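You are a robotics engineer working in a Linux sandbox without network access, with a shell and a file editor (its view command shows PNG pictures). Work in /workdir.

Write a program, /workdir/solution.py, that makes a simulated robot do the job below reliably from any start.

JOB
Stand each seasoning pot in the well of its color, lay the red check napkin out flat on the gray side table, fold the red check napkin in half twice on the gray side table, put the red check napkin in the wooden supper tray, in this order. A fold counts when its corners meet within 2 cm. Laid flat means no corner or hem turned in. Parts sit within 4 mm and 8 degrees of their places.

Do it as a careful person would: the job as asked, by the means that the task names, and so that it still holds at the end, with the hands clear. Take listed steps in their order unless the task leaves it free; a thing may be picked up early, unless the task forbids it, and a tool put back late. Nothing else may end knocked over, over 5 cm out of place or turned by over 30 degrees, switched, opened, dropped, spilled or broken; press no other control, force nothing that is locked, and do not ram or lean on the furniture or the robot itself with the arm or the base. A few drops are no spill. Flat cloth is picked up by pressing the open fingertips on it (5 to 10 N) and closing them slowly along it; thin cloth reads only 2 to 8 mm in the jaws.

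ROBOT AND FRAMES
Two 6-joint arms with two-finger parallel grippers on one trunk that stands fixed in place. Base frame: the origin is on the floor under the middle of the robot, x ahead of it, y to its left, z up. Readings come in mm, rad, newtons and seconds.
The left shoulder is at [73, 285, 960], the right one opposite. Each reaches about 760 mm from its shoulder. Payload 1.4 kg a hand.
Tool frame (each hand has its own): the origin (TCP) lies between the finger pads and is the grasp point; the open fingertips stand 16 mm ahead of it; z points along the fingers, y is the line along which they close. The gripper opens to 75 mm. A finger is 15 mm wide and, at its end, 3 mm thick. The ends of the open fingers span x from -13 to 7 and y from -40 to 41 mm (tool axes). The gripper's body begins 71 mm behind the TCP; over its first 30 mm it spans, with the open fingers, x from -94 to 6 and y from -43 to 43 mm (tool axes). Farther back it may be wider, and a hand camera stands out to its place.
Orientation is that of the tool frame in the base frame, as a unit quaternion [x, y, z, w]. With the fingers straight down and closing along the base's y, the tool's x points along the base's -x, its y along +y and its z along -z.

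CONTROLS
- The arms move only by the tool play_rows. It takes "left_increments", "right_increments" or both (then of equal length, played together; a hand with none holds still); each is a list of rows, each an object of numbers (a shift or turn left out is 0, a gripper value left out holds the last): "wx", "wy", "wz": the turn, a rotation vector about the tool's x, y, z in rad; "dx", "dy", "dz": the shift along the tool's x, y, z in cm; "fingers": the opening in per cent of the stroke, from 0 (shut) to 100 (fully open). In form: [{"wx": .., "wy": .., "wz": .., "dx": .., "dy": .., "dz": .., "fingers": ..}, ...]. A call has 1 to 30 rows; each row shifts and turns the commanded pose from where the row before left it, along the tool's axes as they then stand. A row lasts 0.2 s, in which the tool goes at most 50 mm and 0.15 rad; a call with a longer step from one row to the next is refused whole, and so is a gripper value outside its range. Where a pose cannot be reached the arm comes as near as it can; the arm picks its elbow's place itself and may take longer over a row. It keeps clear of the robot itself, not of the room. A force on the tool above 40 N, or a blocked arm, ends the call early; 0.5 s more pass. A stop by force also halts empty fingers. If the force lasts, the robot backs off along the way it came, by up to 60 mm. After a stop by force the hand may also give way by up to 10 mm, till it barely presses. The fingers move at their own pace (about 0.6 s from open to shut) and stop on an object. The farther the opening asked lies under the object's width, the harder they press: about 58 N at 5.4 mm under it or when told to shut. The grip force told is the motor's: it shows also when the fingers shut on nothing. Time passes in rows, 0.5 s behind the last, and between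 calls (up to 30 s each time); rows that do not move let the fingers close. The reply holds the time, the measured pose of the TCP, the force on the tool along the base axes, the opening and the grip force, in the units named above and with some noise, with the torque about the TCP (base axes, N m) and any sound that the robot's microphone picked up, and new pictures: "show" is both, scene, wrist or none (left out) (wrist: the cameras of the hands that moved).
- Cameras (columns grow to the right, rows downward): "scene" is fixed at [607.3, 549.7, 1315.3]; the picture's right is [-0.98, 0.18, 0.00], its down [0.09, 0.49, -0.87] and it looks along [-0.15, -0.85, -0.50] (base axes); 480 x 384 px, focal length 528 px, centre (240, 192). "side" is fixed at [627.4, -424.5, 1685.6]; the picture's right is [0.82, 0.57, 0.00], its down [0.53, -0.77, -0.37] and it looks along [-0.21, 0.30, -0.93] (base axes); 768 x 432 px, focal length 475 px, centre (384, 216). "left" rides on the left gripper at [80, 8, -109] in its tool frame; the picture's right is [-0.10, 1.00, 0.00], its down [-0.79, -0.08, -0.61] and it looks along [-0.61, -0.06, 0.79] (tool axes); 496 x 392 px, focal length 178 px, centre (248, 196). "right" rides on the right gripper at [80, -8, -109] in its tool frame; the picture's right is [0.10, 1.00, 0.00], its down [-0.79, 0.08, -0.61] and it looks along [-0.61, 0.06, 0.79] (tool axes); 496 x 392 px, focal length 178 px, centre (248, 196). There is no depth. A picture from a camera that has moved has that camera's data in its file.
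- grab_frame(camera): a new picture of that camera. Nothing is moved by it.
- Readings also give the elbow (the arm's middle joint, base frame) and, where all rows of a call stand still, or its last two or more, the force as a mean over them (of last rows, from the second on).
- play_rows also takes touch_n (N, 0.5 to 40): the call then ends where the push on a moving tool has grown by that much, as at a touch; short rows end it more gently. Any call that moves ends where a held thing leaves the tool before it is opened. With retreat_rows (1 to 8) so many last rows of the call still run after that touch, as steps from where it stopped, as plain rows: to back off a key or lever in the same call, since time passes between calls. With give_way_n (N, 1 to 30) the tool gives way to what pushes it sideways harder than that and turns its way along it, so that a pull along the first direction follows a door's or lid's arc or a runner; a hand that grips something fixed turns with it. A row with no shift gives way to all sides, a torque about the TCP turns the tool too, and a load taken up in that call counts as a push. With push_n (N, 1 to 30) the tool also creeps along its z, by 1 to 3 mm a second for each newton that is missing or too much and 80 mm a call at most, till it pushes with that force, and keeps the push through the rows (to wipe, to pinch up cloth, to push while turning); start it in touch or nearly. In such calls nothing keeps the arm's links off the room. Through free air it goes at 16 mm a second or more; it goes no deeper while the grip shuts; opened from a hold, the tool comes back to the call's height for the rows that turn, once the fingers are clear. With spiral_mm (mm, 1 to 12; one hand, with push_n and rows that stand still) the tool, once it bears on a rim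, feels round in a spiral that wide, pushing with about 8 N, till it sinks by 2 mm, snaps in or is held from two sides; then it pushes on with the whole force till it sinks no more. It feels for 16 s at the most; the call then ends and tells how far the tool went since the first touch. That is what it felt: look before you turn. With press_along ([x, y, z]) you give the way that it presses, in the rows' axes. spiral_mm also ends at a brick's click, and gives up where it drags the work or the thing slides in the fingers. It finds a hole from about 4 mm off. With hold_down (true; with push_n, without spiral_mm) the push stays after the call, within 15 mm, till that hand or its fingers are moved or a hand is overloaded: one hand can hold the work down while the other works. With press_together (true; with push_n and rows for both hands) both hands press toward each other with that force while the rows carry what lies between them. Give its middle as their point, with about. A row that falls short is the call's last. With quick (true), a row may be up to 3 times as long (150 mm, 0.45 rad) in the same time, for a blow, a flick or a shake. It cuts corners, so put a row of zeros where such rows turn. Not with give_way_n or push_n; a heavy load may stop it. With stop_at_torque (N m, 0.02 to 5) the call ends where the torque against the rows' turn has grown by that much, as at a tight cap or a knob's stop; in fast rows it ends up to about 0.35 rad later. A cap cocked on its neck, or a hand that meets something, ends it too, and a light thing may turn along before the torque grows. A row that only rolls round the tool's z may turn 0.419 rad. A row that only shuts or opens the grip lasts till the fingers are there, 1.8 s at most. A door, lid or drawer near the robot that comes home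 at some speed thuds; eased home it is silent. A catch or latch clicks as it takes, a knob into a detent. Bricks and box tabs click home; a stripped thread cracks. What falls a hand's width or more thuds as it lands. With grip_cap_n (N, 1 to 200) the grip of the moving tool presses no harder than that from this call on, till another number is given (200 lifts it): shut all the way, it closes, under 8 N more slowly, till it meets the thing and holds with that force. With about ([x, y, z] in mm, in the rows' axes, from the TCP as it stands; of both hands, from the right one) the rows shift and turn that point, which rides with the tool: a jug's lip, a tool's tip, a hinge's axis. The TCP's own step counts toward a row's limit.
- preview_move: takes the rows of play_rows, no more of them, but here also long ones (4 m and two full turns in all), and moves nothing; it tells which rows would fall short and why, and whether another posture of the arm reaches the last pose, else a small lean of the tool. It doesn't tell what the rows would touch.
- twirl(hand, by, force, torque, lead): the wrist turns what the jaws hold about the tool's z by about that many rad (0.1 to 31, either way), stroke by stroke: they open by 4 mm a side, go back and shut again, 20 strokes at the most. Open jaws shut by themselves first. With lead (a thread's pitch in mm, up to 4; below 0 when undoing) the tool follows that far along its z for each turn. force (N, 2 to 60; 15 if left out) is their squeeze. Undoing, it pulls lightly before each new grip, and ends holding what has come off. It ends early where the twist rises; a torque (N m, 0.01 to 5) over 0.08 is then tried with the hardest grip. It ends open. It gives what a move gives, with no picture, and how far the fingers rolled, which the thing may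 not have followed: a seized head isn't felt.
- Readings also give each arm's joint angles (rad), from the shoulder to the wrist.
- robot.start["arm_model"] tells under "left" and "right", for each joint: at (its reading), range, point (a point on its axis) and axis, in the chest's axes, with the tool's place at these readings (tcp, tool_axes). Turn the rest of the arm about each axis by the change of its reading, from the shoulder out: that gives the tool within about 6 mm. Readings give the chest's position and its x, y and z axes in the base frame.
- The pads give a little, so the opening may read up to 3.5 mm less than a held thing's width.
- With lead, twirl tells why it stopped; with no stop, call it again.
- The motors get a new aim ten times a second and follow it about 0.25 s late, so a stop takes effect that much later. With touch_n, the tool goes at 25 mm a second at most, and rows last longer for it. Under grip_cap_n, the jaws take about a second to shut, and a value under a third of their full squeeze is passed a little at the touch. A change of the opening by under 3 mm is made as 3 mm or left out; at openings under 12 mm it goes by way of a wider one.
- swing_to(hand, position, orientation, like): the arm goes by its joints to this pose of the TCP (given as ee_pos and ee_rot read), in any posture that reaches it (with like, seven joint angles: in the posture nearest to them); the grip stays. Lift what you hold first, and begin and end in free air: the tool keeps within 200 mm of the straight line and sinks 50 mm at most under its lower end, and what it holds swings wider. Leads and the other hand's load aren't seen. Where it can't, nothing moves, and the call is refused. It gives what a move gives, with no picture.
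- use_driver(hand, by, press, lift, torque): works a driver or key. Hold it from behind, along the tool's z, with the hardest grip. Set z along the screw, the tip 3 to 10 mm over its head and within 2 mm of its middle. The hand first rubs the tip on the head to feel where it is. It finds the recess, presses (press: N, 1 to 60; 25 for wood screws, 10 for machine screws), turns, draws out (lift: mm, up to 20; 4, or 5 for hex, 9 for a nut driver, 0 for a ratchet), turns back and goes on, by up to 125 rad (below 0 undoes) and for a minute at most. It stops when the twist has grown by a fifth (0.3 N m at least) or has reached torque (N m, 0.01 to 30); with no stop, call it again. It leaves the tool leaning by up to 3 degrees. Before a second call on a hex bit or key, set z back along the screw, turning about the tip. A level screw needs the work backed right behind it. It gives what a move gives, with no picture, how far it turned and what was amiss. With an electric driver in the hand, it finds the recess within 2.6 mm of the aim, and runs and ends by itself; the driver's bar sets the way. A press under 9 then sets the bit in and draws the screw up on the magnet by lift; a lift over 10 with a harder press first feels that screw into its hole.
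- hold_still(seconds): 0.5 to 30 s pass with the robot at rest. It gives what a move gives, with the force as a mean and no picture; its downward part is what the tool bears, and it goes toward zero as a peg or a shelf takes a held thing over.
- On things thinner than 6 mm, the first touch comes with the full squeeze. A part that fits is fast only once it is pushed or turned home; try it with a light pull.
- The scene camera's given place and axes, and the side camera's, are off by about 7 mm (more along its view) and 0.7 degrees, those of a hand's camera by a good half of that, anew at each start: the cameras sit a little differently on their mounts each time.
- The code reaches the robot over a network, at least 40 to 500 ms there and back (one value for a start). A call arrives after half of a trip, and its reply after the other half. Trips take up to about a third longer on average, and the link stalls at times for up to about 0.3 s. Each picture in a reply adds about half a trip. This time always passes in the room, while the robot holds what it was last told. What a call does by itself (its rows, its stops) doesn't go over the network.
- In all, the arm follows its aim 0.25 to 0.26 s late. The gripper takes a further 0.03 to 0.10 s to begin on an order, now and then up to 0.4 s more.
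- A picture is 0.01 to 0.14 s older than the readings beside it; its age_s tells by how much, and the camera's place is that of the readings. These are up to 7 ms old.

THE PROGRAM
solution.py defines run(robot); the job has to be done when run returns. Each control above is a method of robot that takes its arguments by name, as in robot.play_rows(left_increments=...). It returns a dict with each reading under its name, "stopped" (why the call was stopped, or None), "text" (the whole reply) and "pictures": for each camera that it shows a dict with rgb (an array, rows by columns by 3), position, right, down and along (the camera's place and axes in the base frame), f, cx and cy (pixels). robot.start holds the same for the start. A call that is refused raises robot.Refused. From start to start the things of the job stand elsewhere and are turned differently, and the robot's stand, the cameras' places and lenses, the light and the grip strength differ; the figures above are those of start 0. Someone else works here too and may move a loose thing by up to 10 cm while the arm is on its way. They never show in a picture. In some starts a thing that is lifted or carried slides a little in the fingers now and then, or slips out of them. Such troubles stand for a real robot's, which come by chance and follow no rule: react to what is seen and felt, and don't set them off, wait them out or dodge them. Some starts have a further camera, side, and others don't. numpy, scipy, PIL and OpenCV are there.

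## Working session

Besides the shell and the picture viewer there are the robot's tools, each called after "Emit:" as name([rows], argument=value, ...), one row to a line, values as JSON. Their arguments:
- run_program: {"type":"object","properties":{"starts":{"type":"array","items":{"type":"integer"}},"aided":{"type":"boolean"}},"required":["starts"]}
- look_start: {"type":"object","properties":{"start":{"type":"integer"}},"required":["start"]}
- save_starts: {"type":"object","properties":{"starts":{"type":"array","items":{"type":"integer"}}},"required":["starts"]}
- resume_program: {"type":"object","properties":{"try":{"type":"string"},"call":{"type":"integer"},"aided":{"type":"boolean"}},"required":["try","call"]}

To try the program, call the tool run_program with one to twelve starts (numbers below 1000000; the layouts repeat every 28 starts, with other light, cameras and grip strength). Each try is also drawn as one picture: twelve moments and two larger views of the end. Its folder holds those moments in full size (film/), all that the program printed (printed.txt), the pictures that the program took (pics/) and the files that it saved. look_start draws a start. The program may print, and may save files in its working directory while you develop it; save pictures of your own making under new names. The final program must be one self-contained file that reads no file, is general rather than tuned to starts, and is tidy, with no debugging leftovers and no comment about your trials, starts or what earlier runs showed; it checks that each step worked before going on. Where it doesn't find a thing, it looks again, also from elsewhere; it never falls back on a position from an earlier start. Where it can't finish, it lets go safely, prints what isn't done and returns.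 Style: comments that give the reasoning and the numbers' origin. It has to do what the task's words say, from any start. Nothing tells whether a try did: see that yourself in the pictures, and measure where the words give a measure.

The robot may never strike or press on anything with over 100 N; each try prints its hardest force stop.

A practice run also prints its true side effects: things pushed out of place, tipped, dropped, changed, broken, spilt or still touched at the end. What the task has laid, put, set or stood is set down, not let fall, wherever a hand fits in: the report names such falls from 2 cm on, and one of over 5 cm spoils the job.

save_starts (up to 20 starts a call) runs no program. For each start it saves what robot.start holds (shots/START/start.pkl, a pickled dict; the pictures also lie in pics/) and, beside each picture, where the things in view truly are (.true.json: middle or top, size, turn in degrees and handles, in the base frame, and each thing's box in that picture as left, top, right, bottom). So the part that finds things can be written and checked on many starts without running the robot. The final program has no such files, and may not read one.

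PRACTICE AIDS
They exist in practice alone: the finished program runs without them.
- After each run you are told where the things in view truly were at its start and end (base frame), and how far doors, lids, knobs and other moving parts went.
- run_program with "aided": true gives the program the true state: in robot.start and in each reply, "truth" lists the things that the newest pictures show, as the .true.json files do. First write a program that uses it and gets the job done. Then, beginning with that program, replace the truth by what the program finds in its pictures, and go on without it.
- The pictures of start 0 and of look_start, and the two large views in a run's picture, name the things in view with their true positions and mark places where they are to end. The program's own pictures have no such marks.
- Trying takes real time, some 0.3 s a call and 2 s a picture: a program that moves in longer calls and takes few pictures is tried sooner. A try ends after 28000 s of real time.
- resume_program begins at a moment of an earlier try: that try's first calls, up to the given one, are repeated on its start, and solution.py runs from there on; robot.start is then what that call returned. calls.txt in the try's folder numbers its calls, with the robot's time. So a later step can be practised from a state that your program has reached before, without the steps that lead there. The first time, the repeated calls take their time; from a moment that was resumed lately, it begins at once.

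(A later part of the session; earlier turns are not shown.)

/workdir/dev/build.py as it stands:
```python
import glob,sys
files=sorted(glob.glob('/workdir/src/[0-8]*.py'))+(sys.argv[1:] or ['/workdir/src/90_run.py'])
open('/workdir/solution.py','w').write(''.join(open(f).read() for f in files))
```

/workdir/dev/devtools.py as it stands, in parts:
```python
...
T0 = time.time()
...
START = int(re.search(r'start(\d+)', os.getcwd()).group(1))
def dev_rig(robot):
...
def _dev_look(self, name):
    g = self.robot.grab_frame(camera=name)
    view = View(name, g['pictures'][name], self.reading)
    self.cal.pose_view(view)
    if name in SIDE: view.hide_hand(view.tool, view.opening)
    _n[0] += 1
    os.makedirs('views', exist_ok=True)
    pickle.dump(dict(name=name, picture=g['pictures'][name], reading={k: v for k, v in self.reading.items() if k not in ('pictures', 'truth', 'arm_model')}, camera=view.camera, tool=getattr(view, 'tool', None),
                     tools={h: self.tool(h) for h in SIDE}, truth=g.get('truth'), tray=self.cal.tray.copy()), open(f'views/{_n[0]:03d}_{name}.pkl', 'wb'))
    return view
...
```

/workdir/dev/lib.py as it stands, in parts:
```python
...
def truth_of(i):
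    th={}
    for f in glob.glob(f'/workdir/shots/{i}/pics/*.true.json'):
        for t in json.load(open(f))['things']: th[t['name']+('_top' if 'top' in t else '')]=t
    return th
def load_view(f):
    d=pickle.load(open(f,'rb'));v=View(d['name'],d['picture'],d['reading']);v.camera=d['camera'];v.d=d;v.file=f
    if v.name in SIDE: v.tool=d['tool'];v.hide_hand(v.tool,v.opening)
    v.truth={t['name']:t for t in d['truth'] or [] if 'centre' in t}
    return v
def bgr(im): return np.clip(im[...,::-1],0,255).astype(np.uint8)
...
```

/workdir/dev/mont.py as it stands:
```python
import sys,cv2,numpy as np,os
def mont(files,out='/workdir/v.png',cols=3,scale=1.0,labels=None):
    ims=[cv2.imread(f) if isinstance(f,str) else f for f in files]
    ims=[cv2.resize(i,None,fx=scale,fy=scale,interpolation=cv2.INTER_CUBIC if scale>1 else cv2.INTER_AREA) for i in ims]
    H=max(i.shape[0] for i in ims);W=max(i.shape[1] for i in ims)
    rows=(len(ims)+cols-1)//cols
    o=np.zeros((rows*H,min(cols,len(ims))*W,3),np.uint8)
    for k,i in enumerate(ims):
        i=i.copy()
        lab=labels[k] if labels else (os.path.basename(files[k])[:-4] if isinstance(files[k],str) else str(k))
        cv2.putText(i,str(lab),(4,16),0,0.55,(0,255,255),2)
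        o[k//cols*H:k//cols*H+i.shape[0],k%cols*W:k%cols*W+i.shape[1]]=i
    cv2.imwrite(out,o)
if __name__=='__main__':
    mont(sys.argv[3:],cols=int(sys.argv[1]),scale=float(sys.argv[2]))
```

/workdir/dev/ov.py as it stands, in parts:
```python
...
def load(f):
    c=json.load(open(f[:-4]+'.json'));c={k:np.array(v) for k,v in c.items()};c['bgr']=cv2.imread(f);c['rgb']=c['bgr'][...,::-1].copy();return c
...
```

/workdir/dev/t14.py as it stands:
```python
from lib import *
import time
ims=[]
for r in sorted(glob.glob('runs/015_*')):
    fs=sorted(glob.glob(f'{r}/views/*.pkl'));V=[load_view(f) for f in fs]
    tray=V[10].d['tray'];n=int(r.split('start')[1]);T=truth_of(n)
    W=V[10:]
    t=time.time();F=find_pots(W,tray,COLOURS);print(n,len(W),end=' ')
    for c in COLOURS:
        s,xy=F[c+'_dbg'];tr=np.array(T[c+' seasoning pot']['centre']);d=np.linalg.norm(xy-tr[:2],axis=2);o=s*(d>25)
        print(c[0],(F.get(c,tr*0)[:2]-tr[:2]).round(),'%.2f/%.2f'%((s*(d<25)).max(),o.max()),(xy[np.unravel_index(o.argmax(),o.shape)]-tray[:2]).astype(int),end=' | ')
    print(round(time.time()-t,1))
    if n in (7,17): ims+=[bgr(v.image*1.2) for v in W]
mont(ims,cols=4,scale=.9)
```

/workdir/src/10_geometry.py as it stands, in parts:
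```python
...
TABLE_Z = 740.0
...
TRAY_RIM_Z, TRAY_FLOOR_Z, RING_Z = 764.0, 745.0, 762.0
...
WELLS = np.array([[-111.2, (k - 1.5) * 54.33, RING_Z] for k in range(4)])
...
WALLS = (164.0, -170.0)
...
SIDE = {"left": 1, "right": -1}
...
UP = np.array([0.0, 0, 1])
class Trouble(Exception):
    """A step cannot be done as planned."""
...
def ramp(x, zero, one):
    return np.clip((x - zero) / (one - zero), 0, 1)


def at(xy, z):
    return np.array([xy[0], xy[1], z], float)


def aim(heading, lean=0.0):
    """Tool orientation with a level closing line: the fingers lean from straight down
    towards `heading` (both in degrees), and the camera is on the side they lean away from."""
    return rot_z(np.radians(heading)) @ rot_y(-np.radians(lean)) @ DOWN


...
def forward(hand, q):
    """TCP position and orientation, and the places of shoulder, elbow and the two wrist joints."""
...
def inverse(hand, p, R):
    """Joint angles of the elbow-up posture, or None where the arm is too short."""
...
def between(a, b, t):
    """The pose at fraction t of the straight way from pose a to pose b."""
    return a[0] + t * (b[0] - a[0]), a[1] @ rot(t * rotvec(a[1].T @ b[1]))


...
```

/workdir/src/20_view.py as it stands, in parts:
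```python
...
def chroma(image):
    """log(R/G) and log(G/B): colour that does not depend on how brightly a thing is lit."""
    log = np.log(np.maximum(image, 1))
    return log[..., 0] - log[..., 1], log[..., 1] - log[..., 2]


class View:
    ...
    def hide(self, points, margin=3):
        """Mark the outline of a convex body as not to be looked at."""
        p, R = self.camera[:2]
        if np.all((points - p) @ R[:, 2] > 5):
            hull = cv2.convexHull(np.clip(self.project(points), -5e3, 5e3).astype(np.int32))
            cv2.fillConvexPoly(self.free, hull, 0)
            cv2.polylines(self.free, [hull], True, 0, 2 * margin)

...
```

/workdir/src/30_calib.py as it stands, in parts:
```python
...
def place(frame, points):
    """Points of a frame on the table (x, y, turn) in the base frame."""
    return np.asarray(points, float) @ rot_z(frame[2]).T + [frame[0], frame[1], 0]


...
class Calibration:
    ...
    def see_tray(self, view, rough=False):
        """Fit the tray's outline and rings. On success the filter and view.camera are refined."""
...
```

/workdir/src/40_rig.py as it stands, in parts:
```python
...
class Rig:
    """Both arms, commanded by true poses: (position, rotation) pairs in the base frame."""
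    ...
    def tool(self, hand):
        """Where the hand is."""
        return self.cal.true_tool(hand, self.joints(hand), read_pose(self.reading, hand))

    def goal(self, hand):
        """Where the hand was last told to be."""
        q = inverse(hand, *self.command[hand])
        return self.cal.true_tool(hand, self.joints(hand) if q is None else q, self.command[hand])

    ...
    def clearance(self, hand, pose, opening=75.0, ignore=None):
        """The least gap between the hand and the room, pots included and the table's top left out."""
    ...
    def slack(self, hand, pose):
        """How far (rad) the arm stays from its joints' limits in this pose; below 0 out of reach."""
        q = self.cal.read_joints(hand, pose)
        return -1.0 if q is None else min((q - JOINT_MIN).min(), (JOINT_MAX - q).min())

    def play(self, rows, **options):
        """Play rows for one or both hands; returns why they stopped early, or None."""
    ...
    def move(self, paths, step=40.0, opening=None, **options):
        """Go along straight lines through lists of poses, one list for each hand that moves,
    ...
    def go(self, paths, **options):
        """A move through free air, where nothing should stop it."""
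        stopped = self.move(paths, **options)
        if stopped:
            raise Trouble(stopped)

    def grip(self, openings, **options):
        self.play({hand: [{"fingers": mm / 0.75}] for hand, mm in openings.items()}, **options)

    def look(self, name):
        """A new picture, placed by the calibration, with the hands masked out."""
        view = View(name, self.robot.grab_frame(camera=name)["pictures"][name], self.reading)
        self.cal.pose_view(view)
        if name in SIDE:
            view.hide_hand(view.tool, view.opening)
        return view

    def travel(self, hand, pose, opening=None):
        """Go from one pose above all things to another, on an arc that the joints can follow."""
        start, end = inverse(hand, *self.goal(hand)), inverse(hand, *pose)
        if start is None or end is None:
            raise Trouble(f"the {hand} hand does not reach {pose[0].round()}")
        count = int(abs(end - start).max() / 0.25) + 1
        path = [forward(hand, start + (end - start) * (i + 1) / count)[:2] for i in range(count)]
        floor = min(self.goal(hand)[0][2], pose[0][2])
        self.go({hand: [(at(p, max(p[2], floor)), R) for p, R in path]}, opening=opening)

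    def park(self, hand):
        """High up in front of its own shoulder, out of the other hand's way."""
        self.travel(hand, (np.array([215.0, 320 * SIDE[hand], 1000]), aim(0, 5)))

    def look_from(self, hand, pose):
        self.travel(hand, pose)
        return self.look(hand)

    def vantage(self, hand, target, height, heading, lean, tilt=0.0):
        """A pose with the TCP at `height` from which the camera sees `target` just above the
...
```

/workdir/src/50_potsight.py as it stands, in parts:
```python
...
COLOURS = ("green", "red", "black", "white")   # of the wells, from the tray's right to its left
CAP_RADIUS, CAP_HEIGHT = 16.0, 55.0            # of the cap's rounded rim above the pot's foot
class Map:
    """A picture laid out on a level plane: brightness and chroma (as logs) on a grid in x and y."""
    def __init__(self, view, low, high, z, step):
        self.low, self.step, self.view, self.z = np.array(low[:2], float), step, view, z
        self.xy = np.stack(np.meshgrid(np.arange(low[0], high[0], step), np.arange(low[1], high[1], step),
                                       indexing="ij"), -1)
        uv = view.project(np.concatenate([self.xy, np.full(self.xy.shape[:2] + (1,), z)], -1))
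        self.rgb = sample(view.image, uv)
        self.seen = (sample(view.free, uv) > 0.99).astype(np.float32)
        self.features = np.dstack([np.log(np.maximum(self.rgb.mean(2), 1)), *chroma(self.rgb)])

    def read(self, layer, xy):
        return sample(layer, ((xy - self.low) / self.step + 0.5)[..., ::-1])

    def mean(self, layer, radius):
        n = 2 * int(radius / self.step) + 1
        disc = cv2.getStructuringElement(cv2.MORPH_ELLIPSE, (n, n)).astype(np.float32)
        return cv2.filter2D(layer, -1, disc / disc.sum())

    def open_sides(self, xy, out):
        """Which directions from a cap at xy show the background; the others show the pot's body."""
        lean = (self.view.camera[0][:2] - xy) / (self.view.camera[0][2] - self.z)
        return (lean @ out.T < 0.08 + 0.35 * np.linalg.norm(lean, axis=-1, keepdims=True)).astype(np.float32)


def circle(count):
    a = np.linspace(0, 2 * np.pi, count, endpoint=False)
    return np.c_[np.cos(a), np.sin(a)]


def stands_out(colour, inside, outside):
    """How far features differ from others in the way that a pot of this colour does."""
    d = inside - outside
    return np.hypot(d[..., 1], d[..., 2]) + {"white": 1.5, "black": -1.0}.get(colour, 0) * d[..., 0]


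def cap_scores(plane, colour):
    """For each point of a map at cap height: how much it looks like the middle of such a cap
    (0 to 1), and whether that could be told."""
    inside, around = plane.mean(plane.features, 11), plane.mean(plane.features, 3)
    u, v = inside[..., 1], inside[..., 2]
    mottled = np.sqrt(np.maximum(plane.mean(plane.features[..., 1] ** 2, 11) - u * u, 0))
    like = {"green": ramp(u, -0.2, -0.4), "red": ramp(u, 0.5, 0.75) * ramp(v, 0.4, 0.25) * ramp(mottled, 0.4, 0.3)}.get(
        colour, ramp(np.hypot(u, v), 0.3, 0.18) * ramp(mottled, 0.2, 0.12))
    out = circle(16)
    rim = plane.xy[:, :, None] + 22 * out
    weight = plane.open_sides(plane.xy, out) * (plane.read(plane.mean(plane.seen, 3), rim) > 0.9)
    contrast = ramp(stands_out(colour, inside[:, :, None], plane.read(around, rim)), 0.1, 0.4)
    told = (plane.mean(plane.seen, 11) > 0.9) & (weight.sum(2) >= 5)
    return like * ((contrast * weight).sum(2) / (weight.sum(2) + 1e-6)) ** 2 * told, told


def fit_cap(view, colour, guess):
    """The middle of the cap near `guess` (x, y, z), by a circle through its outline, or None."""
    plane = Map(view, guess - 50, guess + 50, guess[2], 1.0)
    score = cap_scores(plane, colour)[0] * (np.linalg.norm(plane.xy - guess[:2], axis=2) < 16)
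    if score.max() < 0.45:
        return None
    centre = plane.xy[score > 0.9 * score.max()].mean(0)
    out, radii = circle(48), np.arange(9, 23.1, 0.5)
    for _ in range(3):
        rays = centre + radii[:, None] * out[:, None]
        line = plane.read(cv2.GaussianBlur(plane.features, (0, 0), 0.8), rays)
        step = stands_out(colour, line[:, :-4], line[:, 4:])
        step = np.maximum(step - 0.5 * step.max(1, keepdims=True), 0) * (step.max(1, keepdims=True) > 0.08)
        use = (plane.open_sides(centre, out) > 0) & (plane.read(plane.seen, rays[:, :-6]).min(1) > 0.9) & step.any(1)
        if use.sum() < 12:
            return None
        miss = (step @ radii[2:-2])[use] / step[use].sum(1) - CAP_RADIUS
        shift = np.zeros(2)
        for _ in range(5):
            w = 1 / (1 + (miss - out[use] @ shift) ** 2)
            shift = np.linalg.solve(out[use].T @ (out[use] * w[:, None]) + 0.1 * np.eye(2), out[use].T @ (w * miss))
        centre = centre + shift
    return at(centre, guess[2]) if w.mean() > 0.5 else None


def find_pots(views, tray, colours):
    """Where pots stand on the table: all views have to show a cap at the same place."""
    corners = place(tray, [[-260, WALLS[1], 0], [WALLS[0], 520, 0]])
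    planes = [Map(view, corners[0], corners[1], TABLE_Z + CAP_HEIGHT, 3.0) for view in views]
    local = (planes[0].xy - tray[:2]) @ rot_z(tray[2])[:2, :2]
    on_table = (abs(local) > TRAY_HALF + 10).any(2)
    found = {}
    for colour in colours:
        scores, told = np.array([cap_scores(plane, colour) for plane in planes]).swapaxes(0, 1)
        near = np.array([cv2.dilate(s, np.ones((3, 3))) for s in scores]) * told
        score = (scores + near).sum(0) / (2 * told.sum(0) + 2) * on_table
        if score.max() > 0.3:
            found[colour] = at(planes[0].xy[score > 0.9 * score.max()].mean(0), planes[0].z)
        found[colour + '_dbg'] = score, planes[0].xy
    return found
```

View /workdir/v.png

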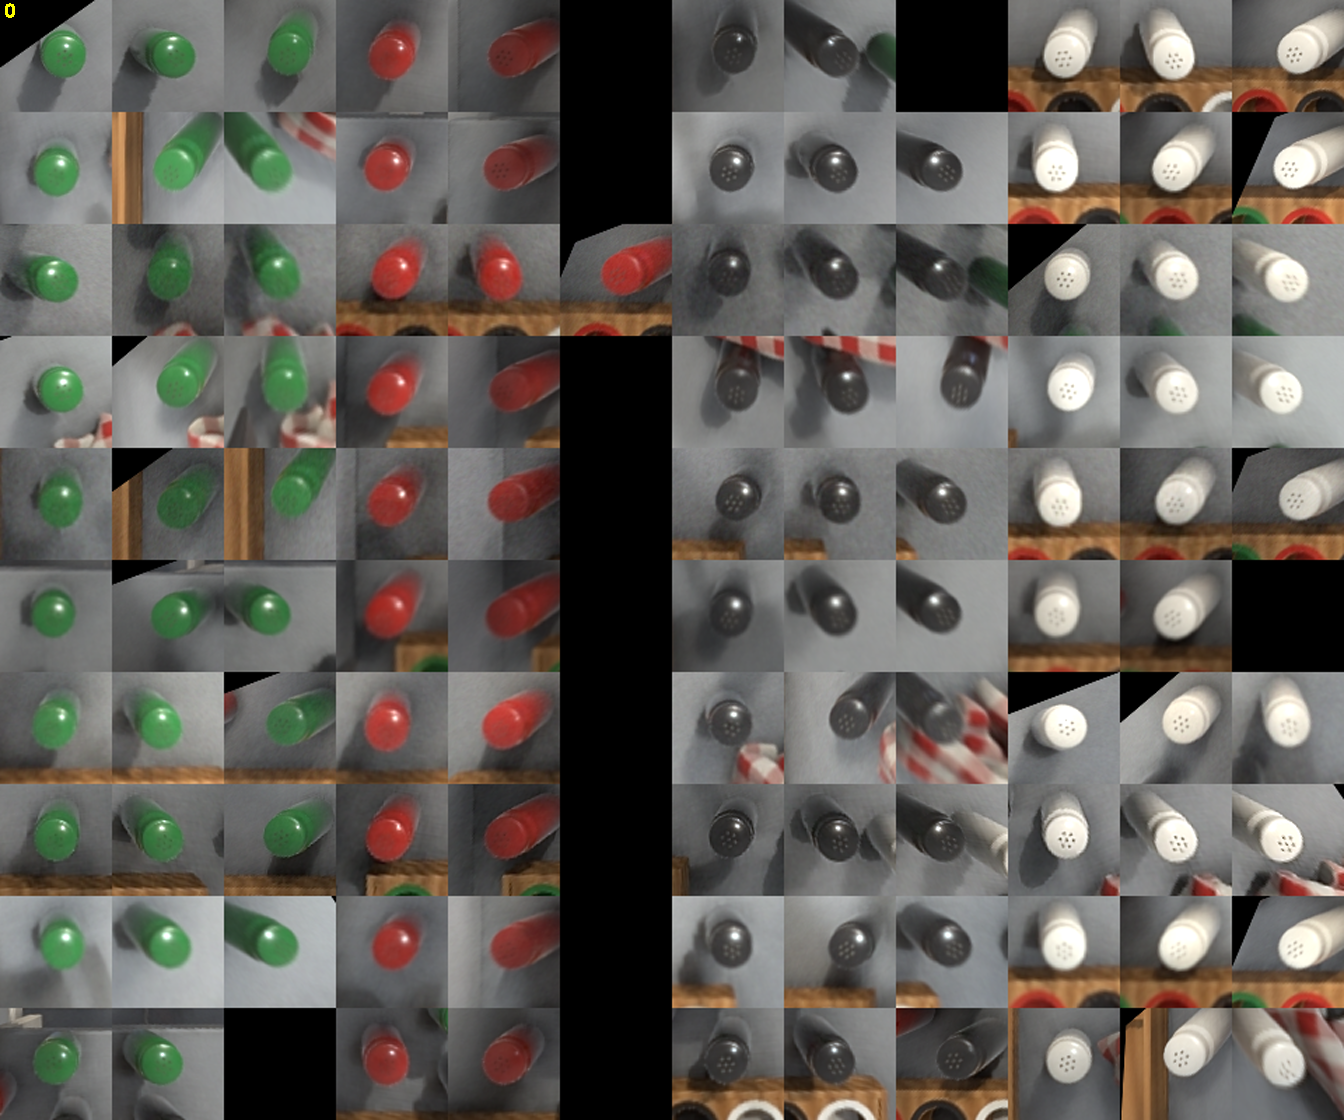

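```bash
cd /workdir && python3 - <<'E'
s=open('src/50_potsight.py').read()
s=s.replace('''        self.features = np.dstack([np.log(np.maximum(self.rgb.mean(2), 1)), *chroma(self.rgb)])''','''        gray = np.median(view.image[view.free > 0].mean(1))
        self.features = np.dstack([np.log(np.maximum(self.rgb.mean(2), 1) / gray), *chroma(self.rgb)])''')
a=s.index('def cap_scores');b=s.index('def fit_cap')
s=s[:a]+'''def pot_coloured(colour, features):
    """The caps measure u = -0.6 (green), 1.0 (red) and 0 (the others); the black one is
    0.7 darker than the table, the white one 0.6 brighter."""
    bright, u, v = np.moveaxis(features, -1, 0)
    if colour == "green":
        return ramp(u, -0.15, -0.3)
    if colour == "red":
        return ramp(u, 0.5, 0.7) * ramp(v, 0.4, 0.25)
    return ramp(abs(u), 0.16, 0.1) * (ramp(bright, 0.1, 0.3) if colour == "white" else ramp(bright, -0.15, -0.35))


def cap_scores(plane, colour):
    """For each point of a map at cap height: how much it looks like the middle of such a cap
    (0 to 1), and whether that could be told."""
    # The napkin has checks in two of the colours, but none is as large as a cap.
    pure = ramp(plane.mean(pot_coloured(colour, plane.features), 14), 0.55, 0.85)
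    inside, around = plane.mean(plane.features, 11), plane.mean(plane.features, 3)
    out = circle(16)
    rim = plane.xy[:, :, None] + 22 * out
    weight = plane.open_sides(plane.xy, out) * (plane.read(plane.mean(plane.seen, 3), rim) > 0.9)
    contrast = ramp(stands_out(colour, inside[:, :, None], plane.read(around, rim)), 0.1, 0.35)
    told = (plane.mean(plane.seen, 11) > 0.9) & (weight.sum(2) >= 5)
    return pure * ((contrast * weight).sum(2) / (weight.sum(2) + 1e-6)) ** 2 * told, told


'''+s[b:]
s=s.replace("[WALLS[0], 520, 0]","[WALLS[0], 495, 0]")
open('src/50_potsight.py','w').write(s)
E
python3 dev/t14.py
```

```text
0 6 g [2. 3.] 0.86/0.20 [-146  232] | r [2. 2.] 0.67/0.21 [-233  -52] | b [ 4. -3.] 0.71/0.53 [-254  -61] | w [-0.  3.] 0.75/0.17 [-203   46] | 1.0
12 6 g [ 6. -1.] 0.75/0.18 [-84 158] | r [ 3. -1.] 0.67/0.01 [-243  -45] | b [ 7. -3.] 0.72/0.51 [-180  -75] | w [2. 0.] 0.75/0.14 [-237  476] | 0.8
16 6 g [ 3. -1.] 0.86/0.16 [-153  243] | r [-1. -0.] 0.75/0.14 [-204   48] | b [ 5. -4.] 0.65/0.45 [-171  171] | w [1. 2.] 0.75/0.24 [-57 321] | 0.7
17 6 g [1. 1.] 0.78/0.19 [-140  172] | r [1. 2.] 0.67/0.23 [-209  -79] | b [2. 1.] 0.80/0.35 [-227 -109] | w [2. 2.] 0.75/0.28 [-35 364] | 0.8
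20 6 g [1. 3.] 0.79/0.17 [-47 191] | r [0. 2.] 0.67/0.19 [-221  -84] | b [ 5. -1.] 0.64/0.42 [-182  -75] | w [-0.  3.] 0.75/0.25 [-23 383] | 0.8
24 6 g [ 3. -3.] 0.73/0.04 [-154  -80] | r [ 2. -1.] 0.67/0.20 [-199  -86] | b [ 5. -6.] 0.63/0.44 [-178  150] | w [3. 2.] 0.75/0.19 [-154  276] | 0.7
25 6 g [2. 0.] 0.74/0.13 [-211   71] | r [ 2. -3.] 0.67/0.10 [-205   -9] | b [-0. -0.] 0.73/0.43 [-181  -15] | w [-0. -2.] 0.81/0.12 [-181  485] | 0.7
3 6 g [ 2. -1.] 0.75/0.11 [-215   86] | r [-0. -1.] 0.67/0.18 [-206  -63] | b [ 3. -0.] 0.67/0.42 [-197  137] | w [1. 3.] 0.83/0.21 [-161  266] | 0.8
5 6 g [-1.  1.] 0.75/0.19 [-206  184] | r [-1.  3.] 0.67/0.19 [-47 316] | b [   9. -101.] 0.54/0.54 [-182  -73] | w [-1.  5.] 0.75/0.22 [-200   13] | 0.7
7 6 g [ 2. -3.] 0.67/0.09 [-260   34] | r [-0. -1.] 0.69/0.12 [-215   22] | b [ 4. -6.] 0.53/0.46 [-182  -22] | w [-1. -0.] 0.79/0.19 [-173  454] | 0.8
```

```bash
cd /workdir && cat > dev/t16.py <<'E'
from lib import *
ims=[]
for r in sorted(glob.glob('runs/015_*')):
    fs=sorted(glob.glob(f'{r}/views/*.pkl'));V=[load_view(f) for f in fs]
    tray=V[10].d['tray'];n=int(r.split('start')[1]);T=truth_of(n)
    c='black';F=find_pots(V[10:],tray,[c]);s,xy=F[c+'_dbg'];tr=np.array(T[c+' seasoning pot']['centre']);d=np.linalg.norm(xy-tr[:2],axis=2);o=s*(d>25)
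    line=[]
    for g in (xy[np.unravel_index((s*(d<25)).argmax(),o.shape)],xy[np.unravel_index(o.argmax(),o.shape)]):
        g=at(g,795);k=0;out=[]
        for v in V[10:]:
            m=Map(v,g-40,g+40,795,1.0)
            if m.seen[25:55,25:55].mean()<.95: continue
            dd=np.linalg.norm(m.xy-g[:2],axis=2);b=cv2.GaussianBlur(m.features[...,0],(0,0),.8);hp=b-cv2.GaussianBlur(b,(0,0),3)
            f=fit_cap(v,c,g)
            out.append('%.2f,%.3f,%s'%(np.median(b[dd<12]),hp[dd<9].std(),'-' if f is None else int(np.linalg.norm(f-g))))
            if k<4: line.append(bgr(m.rgb*1.6));k+=1
        line+=[np.zeros((80,80,3),np.uint8)]*(4-k);print(n,out)
    ims.append(np.hstack(line))
mont([np.vstack(ims)],cols=1,scale=1.2)
E
python3 dev/t16.py
```

```text
0 ['-0.84,0.042,2', '-0.65,0.057,10']
0 ['-0.50,0.022,-', '-0.48,0.033,7']
12 ['-0.85,0.086,5', '-0.69,0.111,2', '-0.68,0.083,7']
12 ['-0.66,0.024,-', '-0.65,0.027,9']
16 ['-0.70,0.051,7', '-0.57,0.054,3', '-0.70,0.064,-']
16 ['-1.13,0.065,-', '-0.75,0.104,-', '-0.18,0.046,-']
17 ['-0.53,0.064,5', '-0.63,0.051,4', '-0.63,0.090,8', '-0.94,0.060,-', '-0.75,0.062,4']
17 ['-0.42,0.031,-', '-0.63,0.048,-']
20 ['-0.75,0.085,7', '-0.54,0.100,8', '-0.56,0.103,-']
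20 ['-0.64,0.022,-', '-0.73,0.035,-']
24 ['-0.43,0.089,9', '-0.50,0.091,7', '-0.68,0.054,-']
24 ['-0.90,0.127,-', '-0.67,0.110,-', '-0.04,0.016,-']
25 ['-0.70,0.058,7', '-0.67,0.103,9', '-0.77,0.151,1']
25 ['-0.50,0.015,-', '-0.89,0.022,9', '-0.46,0.033,6']
3 ['-0.64,0.073,9', '-0.57,0.129,3', '-0.72,0.078,4']
3 ['-1.11,0.062,-', '-0.58,0.132,2', '-0.03,0.017,-']
5 ['-0.71,0.082,5', '-0.57,0.084,4', '-0.55,0.094,-']
5 ['-0.60,0.019,-', '-0.73,0.021,8']
7 ['-0.89,0.065,5', '-0.79,0.125,-', '-0.47,0.088,-']
7 ['-0.67,0.042,-', '-1.01,0.052,-']
```

View /workdir/v.png

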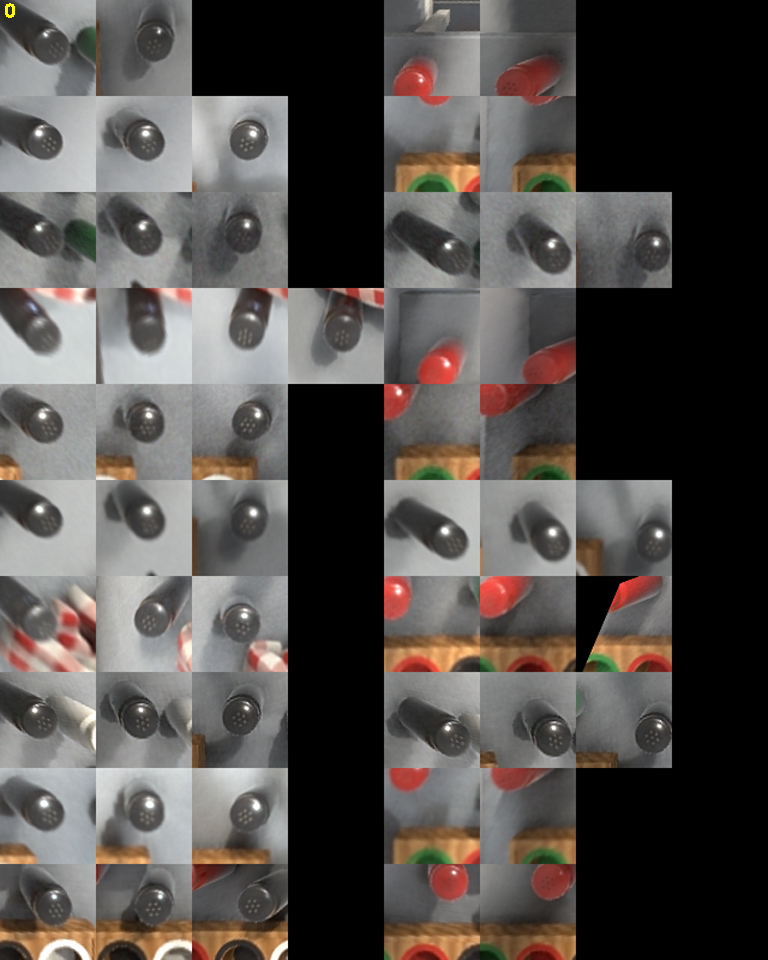

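```bash
cd /workdir && python3 - <<'E'
s=open('src/50_potsight.py').read()
s=s.replace('''    pure = ramp(plane.mean(pot_coloured(colour, plane.features), 14), 0.55, 0.85)
''','''    pure = ramp(plane.mean(pot_coloured(colour, plane.features), 14), 0.5, 0.75 if colour == "black" else 0.85)
    if colour == "black":
        # A shadow may be as dark, but it has neither holes nor a gleam.
        bright = cv2.GaussianBlur(plane.features[..., 0], (0, 0), 0.8 / plane.step)
        speckle = plane.mean((bright - cv2.GaussianBlur(bright, (0, 0), 3 / plane.step)) ** 2, 9)
        pure *= ramp(speckle, 0.02 ** 2, 0.055 ** 2)
''')
s=s.replace("TABLE_Z + CAP_HEIGHT, 3.0)","TABLE_Z + CAP_HEIGHT, 2.0)").replace("cv2.dilate(s, np.ones((3, 3)))","cv2.dilate(s, np.ones((5, 5)))")
open('src/50_potsight.py','w').write(s)
E
python3 dev/t14.py; python3 dev/t11.py 2>&1 | grep -v '^013' | grep -E " (7[45]\.|5[0-3]\.|49\.)" | cut -c1-120 | head -20
```

```text
0 6 g [2. 3.] 0.86/0.19 [-142  232] | r [2. 3.] 0.67/0.18 [-234  -53] | b [ 3. -3.] 0.72/0.39 [-170  152] | w [0. 2.] 0.74/0.17 [-202   46] | 2.1
12 6 g [ 6. -0.] 0.71/0.18 [-83 157] | r [ 2. -2.] 0.67/0.03 [-239  -44] | b [ 5. -3.] 0.75/0.41 [-215  149] | w [ 2. -1.] 0.73/0.14 [-199   15] | 2.1
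16 6 g [ 2. -1.] 0.83/0.18 [-149  248] | r [-0.  0.] 0.74/0.14 [-203   46] | b [ 6. -4.] 0.67/0.44 [-171  170] | w [1. 2.] 0.75/0.17 [-239  482] | 2.0
17 6 g [0. 1.] 0.74/0.20 [-140  172] | r [1. 2.] 0.67/0.22 [-210  -79] | b [3. 1.] 0.80/0.34 [-222 -107] | w [2. 2.] 0.75/0.26 [-34 364] | 2.1
20 6 g [1. 2.] 0.77/0.16 [-66 149] | r [0. 1.] 0.67/0.18 [-220  -86] | b [ 5. -2.] 0.67/0.38 [-174  -82] | w [-1.  3.] 0.72/0.23 [-22 383] | 2.0
24 6 g [ 2. -3.] 0.69/0.05 [-243   69] | r [ 1. -0.] 0.67/0.18 [-199  -86] | b [ 5. -6.] 0.65/0.43 [-179  147] | w [2. 2.] 0.75/0.17 [-153  271] | 2.0
25 6 g [ 1. -1.] 0.71/0.13 [-213   70] | r [ 1. -2.] 0.67/0.08 [-205   -9] | b [-1.  1.] 0.67/0.33 [-181  -21] | w [-0. -2.] 0.77/0.12 [-181  484] | 2.0
3 6 g [ 1. -2.] 0.74/0.10 [-214   87] | r [-0. -0.] 0.67/0.17 [-202  -64] | b [ 4. -0.] 0.68/0.43 [-196  135] | w [1. 3.] 0.83/0.21 [-160  263] | 2.1
5 6 g [-2.  0.] 0.74/0.19 [-206  184] | r [-2.  4.] 0.67/0.16 [-228  -71] | b [2. 1.] 0.56/0.29 [-178  -69] | w [-2.  4.] 0.75/0.22 [-200   12] | 2.2
7 6 g [ 1. -3.] 0.67/0.11 [-260   34] | r [ 0. -1.] 0.67/0.10 [-214   20] | b [ 5. -6.] 0.58/0.43 [-180  -27] | w [-1.  0.] 0.76/0.17 [-174  454] | 2.0
011_right.pkl 75.1 ['green d64 [-0.1  0.1]', 'black d98 None']
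012_right.pkl 50.0 ['green d29 [-0.7 -0.9]', 'black d80 None']
020_right.pkl 74.9 ['red d63 [ 0.6 -6.7]', 'white d89 None']
021_right.pkl 53.3 ['red d30 [ 0.7 -6.6]', 'white d71 None']
022_right.pkl 49.9 ['red d11 None', 'white d67 None']
029_right.pkl 74.9 ['black d64 [-1.3 -1.6]']
030_right.pkl 52.0 ['black d29 None']
031_right.pkl 50.9 ['black d10 [-3.9 -2.5]']
038_right.pkl 74.9 ['white d61 [ 1.6 -4.6]']
039_right.pkl 51.7 ['green d96 None', 'red d95 [-1.2 -4. ]', 'white d26 [ 1.5 -5.8]']
040_right.pkl 51.5 ['green d96 None', 'red d95 None', 'white d10 [ 0.9 -6.6]']
011_right.pkl 75.0 ['green d61 [-1.1  2.2]', 'white d100 None']
012_right.pkl 50.0 ['green d28 [-1.6  0.7]', 'white d84 None']
020_right.pkl 74.8 ['green d99 [-0.9 -6.8]', 'red d62 [-0.6 -4.4]']
```

```bash
cd /workdir && python3 - <<'E'
s=open('src/40_rig.py').read()
a=s.index('    def travel(');b=s.index('    def park(')
s=s[:a]+'''    def travel(self, hand, pose, opening=None, step=40.0):
        """Go from one pose above all things to another, by the roomiest of a few ways."""
        start = self.goal(hand)
        q0, q1 = inverse(hand, *start), inverse(hand, *pose)
        if q0 is None or q1 is None:
            raise Trouble(f"the {hand} hand does not reach {pose[0].round()}")
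        floor = min(start[0][2], pose[0][2])
        arc = [forward(hand, q0 + t * (q1 - q0))[:2] for t in np.linspace(0, 1, int(abs(q1 - q0).max() / 0.25) + 2)[1:]]
        hub = np.array([330.0, 240 * SIDE[hand], max(floor, 880)])
        ways = [[pose], [(pose[0], start[1]), pose], [(start[0], pose[1]), pose],
                [(hub, start[1]), (hub, pose[1]), pose], [(at(p, max(p[2], floor)), R) for p, R in arc]]
        enough = min(20, self.clearance(hand, start, self.opening(hand)) - 2,
                     self.clearance(hand, pose, self.opening(hand)) - 2)

        def room(way):
            poses = [between(a, b, t) for a, b in zip([start] + way, way) for t in np.linspace(0, 1, 3 + 8 // len(way))[1:]]
            if min(self.slack(hand, pose) for pose in poses) < 0:
                return -np.inf
            return min([enough] + [self.clearance(hand, pose, self.opening(hand)) for pose in poses])

        self.go({hand: max(ways[::-1] if self.opening(hand) > 40 and False else ways, key=room)}, opening=opening, step=step)

    def settle(self, hand, pose, tolerance=0.8):
        """The soft joints come to rest a little off their command; move it until they don't."""
        for _ in range(3):
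            miss = pose[0] - self.tool(hand)[0]
            if np.linalg.norm(miss) > tolerance:
                self.go({hand: [(self.goal(hand)[0] + miss, pose[1])]}, step=10)

    def rise(self, hands, mm, **options):
        self.go({hand: [(self.goal(hand)[0] + mm * UP, self.goal(hand)[1])] for hand in hands}, **options)

    def press(self, hand, rows, newtons, **options):
        """Press straight down, however the hand leans."""
        return self.play({hand: rows}, push_n=newtons, press_along=(-self.tool(hand)[1][2]).tolist(), **options)

'''.replace('ways[::-1] if self.opening(hand) > 40 and False else ways','ways')+s[b:]
open('src/40_rig.py','w').write(s)
s=open('src/50_potsight.py').read()
s=s.replace("        found[colour + '_dbg'] = score, planes[0].xy\n","")
s=s.replace('''def find_pots(views, tray, colours):
    """Where pots stand on the table: all views have to show a cap at the same place."""''','''def find_pots(views, tray, colours, not_at=()):
    """Where pots stand on the table: all views have to show a cap at the same place."""''')
s=s.replace('''    found = {}
''','''    for point in not_at:
        on_table &= np.linalg.norm(planes[0].xy - point[:2], axis=2) > 15
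    found = {}
''').replace("if score.max() > 0.3:","if score.max() > 0.35:")
open('src/50_potsight.py','w').write(s)
E
cat > src/55_pots.py <<'E'


# -------------------------------------------------------------- seating pots
POT_HAND = "right"   # the tray and all places where pots stand are within its reach
GRIP_DEPTH = 11.0    # of the TCP under the cap's rim: the fingertips stay above the tray's rim
CARRY_Z = 817.0      # of a carried pot's foot: over the other pots (802) and the heaped napkin


def well_top(rig, colour):
    """Where the cap of a seated pot is."""
    return place(rig.cal.tray, at(WELLS[COLOURS.index(colour)], TRAY_FLOOR_Z + CAP_HEIGHT))


def survey_pots(rig, colours, not_at, height):
    """Look over the whole free table for these pots."""
    spots = ((-200, -50, -15), (-190, 90, 0), (-180, 230, 15), (-150, 370, 35), (-30, 340, 30), (-40, 210, 15))
    poses = [rig.vantage(POT_HAND, place(rig.room, [x, y, TABLE_Z + CAP_HEIGHT]), height, heading, 5)
             for x, y, heading in spots]
    rig.grip({POT_HAND: 75})
    views = [rig.look_from(POT_HAND, pose) for pose in poses[::-1] if pose]
    for colour in colours:
        rig.pots.pop(colour, None)
    rig.pots.update(find_pots(views, rig.cal.tray, colours, not_at))


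def plan_pot(rig, colour):
    """How to hold a pot: a merit and the hand's orientations at the pot and at its well. Both have
    the same lean, so that the pot stays upright. Upright fingers are the most exact, but beside
    the wall only a hand that leans towards it has room."""
    plans = []
    for lean in range(0, 49, 8):
        ends = []
        for top, opening in ((rig.pots[colour], 52), (well_top(rig, colour), 44)):
            options = [(-99, 0)]
            for heading in range(-120, 121, 15):
                poses = [(top + (z - GRIP_DEPTH) * UP, aim(heading, lean)) for z in (0, 25, 77)]
                if min(rig.slack(POT_HAND, pose) for pose in poses[::2]) > 0.1:
                    gap = min(rig.clearance(POT_HAND, pose, opening, colour) for pose in poses)
                    options.append((min(gap, 10) + 0.3 * min(gap, 20) - abs(heading) / 90, heading))
            ends.append(max(options))
        plans.append((ends[0][0] + ends[1][0] - lean / 16, aim(ends[0][1], lean), aim(ends[1][1], lean)))
    return max(plans, key=lambda plan: plan[0])


def holds_pot(rig):
    return 28 < rig.opening(POT_HAND) < 38   # a pot reads 33


def pick_pot(rig, colour, R):
    """Take the pot by its cap and lift it. Returns where its foot is in the tool frame, or None."""
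    top = rig.pots[colour]
    rig.travel(POT_HAND, (top + (77 - GRIP_DEPTH) * UP, R), opening=52)
    # Look from close by: that is more exact, and the pot may have been moved meanwhile.
    fits = []
    for height in (66, 38):
        rig.go({POT_HAND: [(top + height * UP, R)]})
        fits.append(fit_cap(rig.look(POT_HAND), colour, top))
        top = top if fits[-1] is None else fits[-1]
    if all(fit is None for fit in fits):
        rig.rise([POT_HAND], 40)
        return None
    rig.pots[colour] = top
    rig.go({POT_HAND: [(top + 25 * UP, R)]})
    rig.settle(POT_HAND, (top + 25 * UP, R), 1.5)
    if not rig.move({POT_HAND: [(rig.goal(POT_HAND)[0] - (25 + GRIP_DEPTH) * UP, R)]}, step=12):
        rig.grip({POT_HAND: 0}, grip_cap_n=35)
    if not holds_pot(rig):
        rig.grip({POT_HAND: 52})
        rig.rise([POT_HAND], 77, step=20)
        return None
    p, R = rig.tool(POT_HAND)
    foot = R.T @ (at(top, TABLE_Z) - p) * [1, 0, 1]   # the closing fingers have centred it
    del rig.pots[colour]
    rig.move({POT_HAND: [(rig.goal(POT_HAND)[0] + (CARRY_Z - TABLE_Z) * UP, R)]}, step=15)
    return foot


def look_at_tray(rig, hand):
    """Fit the tray in a new picture of this hand, afresh if it is no longer where it was."""
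    view = rig.look(hand)
    if holds_pot(rig):
        view.hide(view.tool[0] + np.array([[x, y, z] for x in (-22, 22) for y in (-22, 22) for z in (-50, 15)]))
    return view if rig.cal.see_tray(view) else None


def let_pot_go(rig):
    """Ease off the push, open just enough to clear the neighbours, and rise."""
    rig.rise([POT_HAND], 4)
    rig.grip({POT_HAND: 44})
    rig.rise([POT_HAND], 75, step=15)


def put_pot(rig, colour, R, foot, origin):
    """Carry the held pot to its well and seat it. If it won't go in, stand it where it was."""
    def pose(xy, z):
        return at(xy, z) - R @ foot, R

    def foot_z():
        p, R = rig.tool(POT_HAND)
        return (p + R @ foot)[2]

    rig.travel(POT_HAND, pose(well_top(rig, colour), CARRY_Z), step=25)
    for spiral in (5, 10):
        view = look_at_tray(rig, POT_HAND)
        LOG('tray', colour, view is not None and view.stats)
        hover = pose(well_top(rig, colour), RING_Z + 7)
        if not holds_pot(rig) or rig.move({POT_HAND: [hover]}, step=12):
            break
        rig.settle(POT_HAND, hover)
        DEBUG_HOVER(rig, colour, hover, foot)
        rig.move({POT_HAND: [(rig.goal(POT_HAND)[0] - 15 * UP, R)]}, step=5)
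        LOG('down', foot_z())
        rig.press(POT_HAND, [{}] * 6, 6, **({"spiral_mm": spiral} if foot_z() > RING_Z - 4 else {}))
        LOG('pushed', foot_z())
        if holds_pot(rig) and foot_z() < RING_Z - 9:   # the well is 17 deep
            let_pot_go(rig)
            return True
        rig.rise([POT_HAND], CARRY_Z - foot_z(), step=15)
    if holds_pot(rig):
        rig.travel(POT_HAND, (origin[0] + (CARRY_Z - TABLE_Z) * UP, origin[1]), step=25)
        rig.move({POT_HAND: [(origin[0] + 20 * UP, origin[1])]}, step=12)
        rig.press(POT_HAND, [{}] * 12, 5)
        let_pot_go(rig)
    return False


def unseated_pots(rig):
    """The colours whose cap does not show over its well, seen from two sides if need be."""
    missing = list(COLOURS)
    for heading in (0, -25):
        pose = rig.vantage(POT_HAND, place(rig.cal.tray, [WELLS[0, 0], 0, 800]), 910, heading, 0)
        if missing and pose:
            rig.travel(POT_HAND, pose, opening=75)
            view = look_at_tray(rig, POT_HAND) or rig.look(POT_HAND)
            fits = {colour: fit_cap(view, colour, well_top(rig, colour)) for colour in missing}
            LOG('check', {c: None if f is None else (f - well_top(rig, c))[:2].round(1).tolist() for c, f in fits.items()})
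            missing = [colour for colour, fit in fits.items()
                       if fit is None or np.linalg.norm(fit - well_top(rig, colour)) > 5]
    return missing


def seat_pots(rig):
    todo, not_at, lost = list(COLOURS), [], True
    for attempt in range(14):
        if not todo:
            todo = unseated_pots(rig)
            if not todo:
                return
            lost = True
        if lost or not any(colour in rig.pots for colour in todo):
            survey_pots(rig, todo, not_at, 930 - 15 * (attempt % 3))
            LOG('survey', {c: p[:2].round().tolist() for c, p in rig.pots.items()})
        plans = {colour: plan_pot(rig, colour) for colour in todo if colour in rig.pots}
        if not plans:
            not_at = []
            continue
        # The pot with most room goes first, which makes room for the others.
        colour = max(plans, key=lambda colour: plans[colour][0])
        _, R_pot, R_well = plans[colour]
        LOG('plan', colour, round(plans[colour][0], 1), [ANGLES(R) for R in (R_pot, R_well)])
        top = rig.pots[colour]
        foot = pick_pot(rig, colour, R_pot)
        if foot is None:
            not_at.append(top)
        origin = (rig.goal(POT_HAND)[0] - (CARRY_Z - TABLE_Z) * UP, R_pot)
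        lost = foot is None or not put_pot(rig, colour, R_well, foot, origin)
        LOG('done', colour, foot, not lost, rig.reading['t'])
        if not lost:
            todo.remove(colour)
            rig.pots[colour] = well_top(rig, colour)
    raise Trouble("not seated: the " + ", ".join(todo) + " pot")
E
cat >> dev/devtools.py <<'E'
_logf = open('log.txt', 'a')
def LOG(*a): print(*a, file=_logf, flush=True)
def ANGLES(R):
    d = R @ [0, 1, 0]; return int(round(np.degrees(np.arctan2(-d[0], d[1])))), int(round(np.degrees(np.arccos(-R[2, 2]))))
def DEBUG_HOVER(rig, colour, hover, foot):
    v = rig.look('right'); T = {t['name']: t for t in LAST_TRUTH[0] or [] if 'centre' in t}
    if colour + ' seasoning pot' in T and 'wooden supper tray' in T:
        W = np.array(T['wooden supper tray']['centre'][:2]) + WELLS[COLOURS.index(colour), :2]; P = T[colour + ' seasoning pot']
        p, R = rig.tool('right')
        LOG('hover', colour, 'true off', np.array(P['centre']) - at(W, 797.5), 'tilt', P['tilt'], 'cmd', p - hover[0], 'tray', rig.cal.tray[:2] - T['wooden supper tray']['centre'][:2], 'foot', foot, R.T @ (np.array(P['centre']) - 28.5 * UP - p))
LAST_TRUTH = [None]
_play = Rig.play
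def _dev_play(self, rows, **o):
    r = _play(self, rows, **o)
    if r: LOG('   STOP', list(rows), r[:90], self.reading['t'])
    snd = [l for l in self.reading['text'].split('\n') if 'sound' in l or 'heard' in l or 'thud' in l]
    if snd: LOG('   SOUND', snd, self.reading['t'])
    return r
Rig.play = _dev_play
E
sed -i "s/    _n\[0\] += 1/    _n[0] += 1; LAST_TRUTH[0] = g.get('truth')/" dev/devtools.py
cat > dev/e6.py <<'E'
def run(robot):
    rig = dev_rig(robot)
    try: seat_pots(rig)
    finally: LOG('end', rig.reading['t'], round(time.time() - T0))
    rig.park('right'); rig.grip({'right': 75}, grip_cap_n=200)
    pickle.dump((rig.cal.state, rig.cal.cov, rig.fixed), open(f'/workdir/cache/{START}.pkl', 'wb'))
E
python3 dev/build.py dev/devtools.py dev/e6.py && cat > dev/t17.py <<'E'
from lib import *
import time
def ANGLES(R):
    d = R @ [0, 1, 0]; return int(round(np.degrees(np.arctan2(-d[0], d[1])))), int(round(np.degrees(np.arccos(-R[2, 2]))))
for i in range(28):
    s=pickle.load(open(f'shots/{i}/start.pkl','rb'));T=truth_of(i)
    class Rb: start=s
    rig=Rig(Rb);rig.cal.state[:2]=T['wooden supper tray']['centre'][:2];rig.room=rig.cal.tray.copy()
    rig.pots={c:at(T[c+' seasoning pot']['centre'],795) for c in COLOURS};todo=list(COLOURS);o=[];t=time.time()
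    while todo:
        P={c:plan_pot(rig,c) for c in todo};c=max(P,key=lambda c:P[c][0]);m,R0,R1=P[c]
        g=[min(rig.clearance('right',(top+(z-GRIP_DEPTH)*UP,R),op,c) for z in (0,25,77)) for top,R,op in ((rig.pots[c],R0,52),(well_top(rig,c),R1,44))]
        o.append(f"{c[0]} {ANGLES(R0)}{ANGLES(R1)[0]} {g[0]:.0f}/{g[1]:.0f}");todo.remove(c);rig.pots[c]=well_top(rig,c)
    print(i,' | '.join(o),round(time.time()-t,1))
E
python3 dev/t17.py
```

```text
0 g (0, 0)0 28/28 | b (0, 0)0 76/44 | w (0, 8)60 19/20 | r (-15, 32)-90 28/20 2.6
1 r (0, 0)0 23/73 | w (0, 0)0 24/44 | g (60, 24)-90 22/23 | b (0, 32)-90 50/20 2.6
2 g (0, 0)0 38/25 | b (0, 0)0 159/44 | w (45, 0)60 17/23 | r (-90, 40)-60 15/9 2.6
3 g (0, 0)0 32/33 | w (45, 0)0 28/52 | b (0, 0)-60 29/23 | r (-75, 32)-90 17/20 2.7
4 b (0, 0)0 159/68 | g (-15, 0)0 22/28 | w (30, 0)60 24/23 | r (-90, 32)-90 15/20 2.6
5 g (0, 0)0 32/25 | b (0, 0)0 47/44 | w (-30, 0)60 20/23 | r (-90, 32)-90 23/20 2.6
6 g (0, 0)0 22/31 | w (15, 0)0 27/79 | r (0, 0)60 33/23 | b (0, 32)-90 30/20 2.5
7 w (0, 0)0 74/46 | r (-60, 0)0 22/44 | g (15, 24)-90 18/23 | b (0, 32)-90 25/20 2.6
8 g (0, 0)0 54/28 | b (0, 0)0 175/44 | w (0, 0)60 15/23 | r (0, 32)-90 36/20 2.6
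9 b (0, 0)0 71/49 | g (0, 0)15 22/24 | w (30, 0)60 22/23 | r (-90, 32)-90 11/20 2.4
10 g (0, 0)15 40/29 | b (0, 0)0 92/44 | w (30, 0)60 18/23 | r (-90, 40)-60 12/9 2.5
11 g (0, 0)0 98/25 | b (0, 0)0 28/44 | w (30, 0)60 22/23 | r (-90, 40)-60 16/9 2.5
12 g (0, 0)0 74/25 | b (0, 0)0 112/44 | w (-45, 0)60 19/23 | r (-15, 32)-90 30/20 2.6
13 g (0, 0)0 43/25 | b (0, 0)0 93/44 | w (60, 0)60 26/23 | r (0, 32)-90 37/20 2.4
14 b (0, 0)0 56/62 | g (0, 0)15 161/29 | w (-15, 0)60 20/23 | r (-90, 40)-60 12/9 2.4
15 r (0, 0)0 20/50 | w (-60, 0)0 20/44 | g (-30, 24)-90 25/23 | b (0, 32)-90 59/20 2.5
16 g (0, 0)0 26/28 | b (0, 0)0 28/44 | w (0, 0)60 171/23 | r (0, 32)-90 34/20 2.5
17 g (0, 0)0 29/33 | w (0, 0)0 83/81 | b (-75, 0)-60 55/23 | r (-90, 32)-90 13/20 2.5
18 b (0, 0)0 101/47 | g (0, 0)15 21/24 | w (30, 0)60 21/23 | r (-90, 32)-90 14/20 2.5
19 b (0, 0)0 68/62 | g (0, 0)15 60/29 | w (15, 0)60 22/23 | r (-90, 32)-90 23/20 2.5
20 g (0, 0)0 53/25 | b (0, 0)0 52/44 | w (-45, 0)60 27/23 | r (-90, 40)-60 18/9 2.5
21 r (0, 0)0 28/79 | w (0, 0)0 33/44 | g (0, 24)-90 31/23 | b (0, 32)-90 79/20 2.5
22 g (0, 0)0 36/25 | b (0, 0)0 116/44 | w (0, 0)60 30/23 | r (-90, 40)-60 18/9 2.5
23 b (0, 0)0 48/62 | g (0, 0)0 19/33 | w (0, 8)60 19/20 | r (0, 32)-90 29/20 2.6
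24 g (0, 0)0 33/33 | b (0, 0)0 129/44 | w (15, 0)60 21/23 | r (-75, 48)0 19/7 2.6
25 r (0, 0)0 28/64 | w (45, 0)0 26/44 | g (0, 24)-90 33/23 | b (0, 32)-90 45/20 2.6
26 r (0, 0)0 47/63 | w (0, 0)0 43/44 | g (0, 24)-90 40/23 | b (0, 32)-90 31/20 2.6
27 b (0, 0)0 71/96 | g (-15, 0)0 26/25 | w (0, 0)60 142/23 | r (-90, 40)-60 10/9 2.6
```

```bash
cd /workdir && python3 - <<'E'
s=open('src/55_pots.py').read()
s=s.replace("for top, opening in ((rig.pots[colour], 52), (well_top(rig, colour), 44)):","for top, opening, enough in ((rig.pots[colour], 52, 18), (well_top(rig, colour), 44, 9)):")
s=s.replace("options.append((min(gap, 10) + 0.3 * min(gap, 20) - abs(heading) / 90, heading))","options.append((min(gap, enough) - abs(heading) / 90, heading))")
open('src/55_pots.py','w').write(s)
E
python3 dev/t17.py | awk 'NR%2==1'; python3 dev/build.py dev/devtools.py dev/e6.py
```

```text
0 g (0, 0)0 28/28 | b (0, 0)0 76/44 | w (0, 8)-15 19/10 | r (0, 8)90 24/11 2.7
2 g (0, 0)0 38/25 | b (0, 0)0 159/44 | w (45, 0)-15 17/10 | r (-75, 48)0 22/7 2.6
4 g (0, 0)0 19/28 | b (0, 0)0 172/44 | w (30, 0)-15 24/10 | r (-75, 40)-60 19/9 2.6
6 g (0, 0)0 22/31 | w (0, 0)0 18/79 | r (0, 0)-15 33/10 | b (0, 16)90 21/16 2.6
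8 g (0, 0)0 54/28 | b (0, 0)0 175/44 | r (30, 8)90 20/11 | w (0, 0)-15 22/10 2.3
10 g (0, 0)0 40/18 | b (0, 0)0 92/44 | w (30, 0)-15 18/10 | r (-90, 48)0 27/7 2.2
12 g (0, 0)0 74/25 | b (0, 0)0 112/44 | w (30, 0)-15 19/10 | r (0, 8)90 23/11 2.3
14 g (0, 0)0 135/18 | b (0, 0)0 56/44 | w (-15, 0)-15 20/10 | r (-75, 48)0 16/7 2.3
16 g (0, 0)0 26/28 | b (0, 0)0 28/44 | w (0, 0)-15 171/10 | r (0, 8)90 19/11 2.3
18 g (0, 0)0 28/12 | b (0, 0)0 180/44 | w (30, 0)-15 21/10 | r (-75, 40)-60 19/9 2.2
20 g (0, 0)0 53/25 | b (0, 0)0 52/44 | w (-45, 0)-15 27/10 | r (-90, 40)-60 18/9 2.3
22 g (0, 0)0 36/25 | b (0, 0)0 116/44 | w (0, 0)-15 30/10 | r (-90, 40)-60 18/9 2.3
24 g (0, 0)0 33/33 | b (0, 0)0 129/44 | w (15, 0)-15 21/10 | r (-75, 48)0 19/7 2.3
26 r (0, 0)0 47/63 | w (0, 0)0 43/44 | g (0, 0)15 30/10 | b (0, 8)90 19/11 2.3
```

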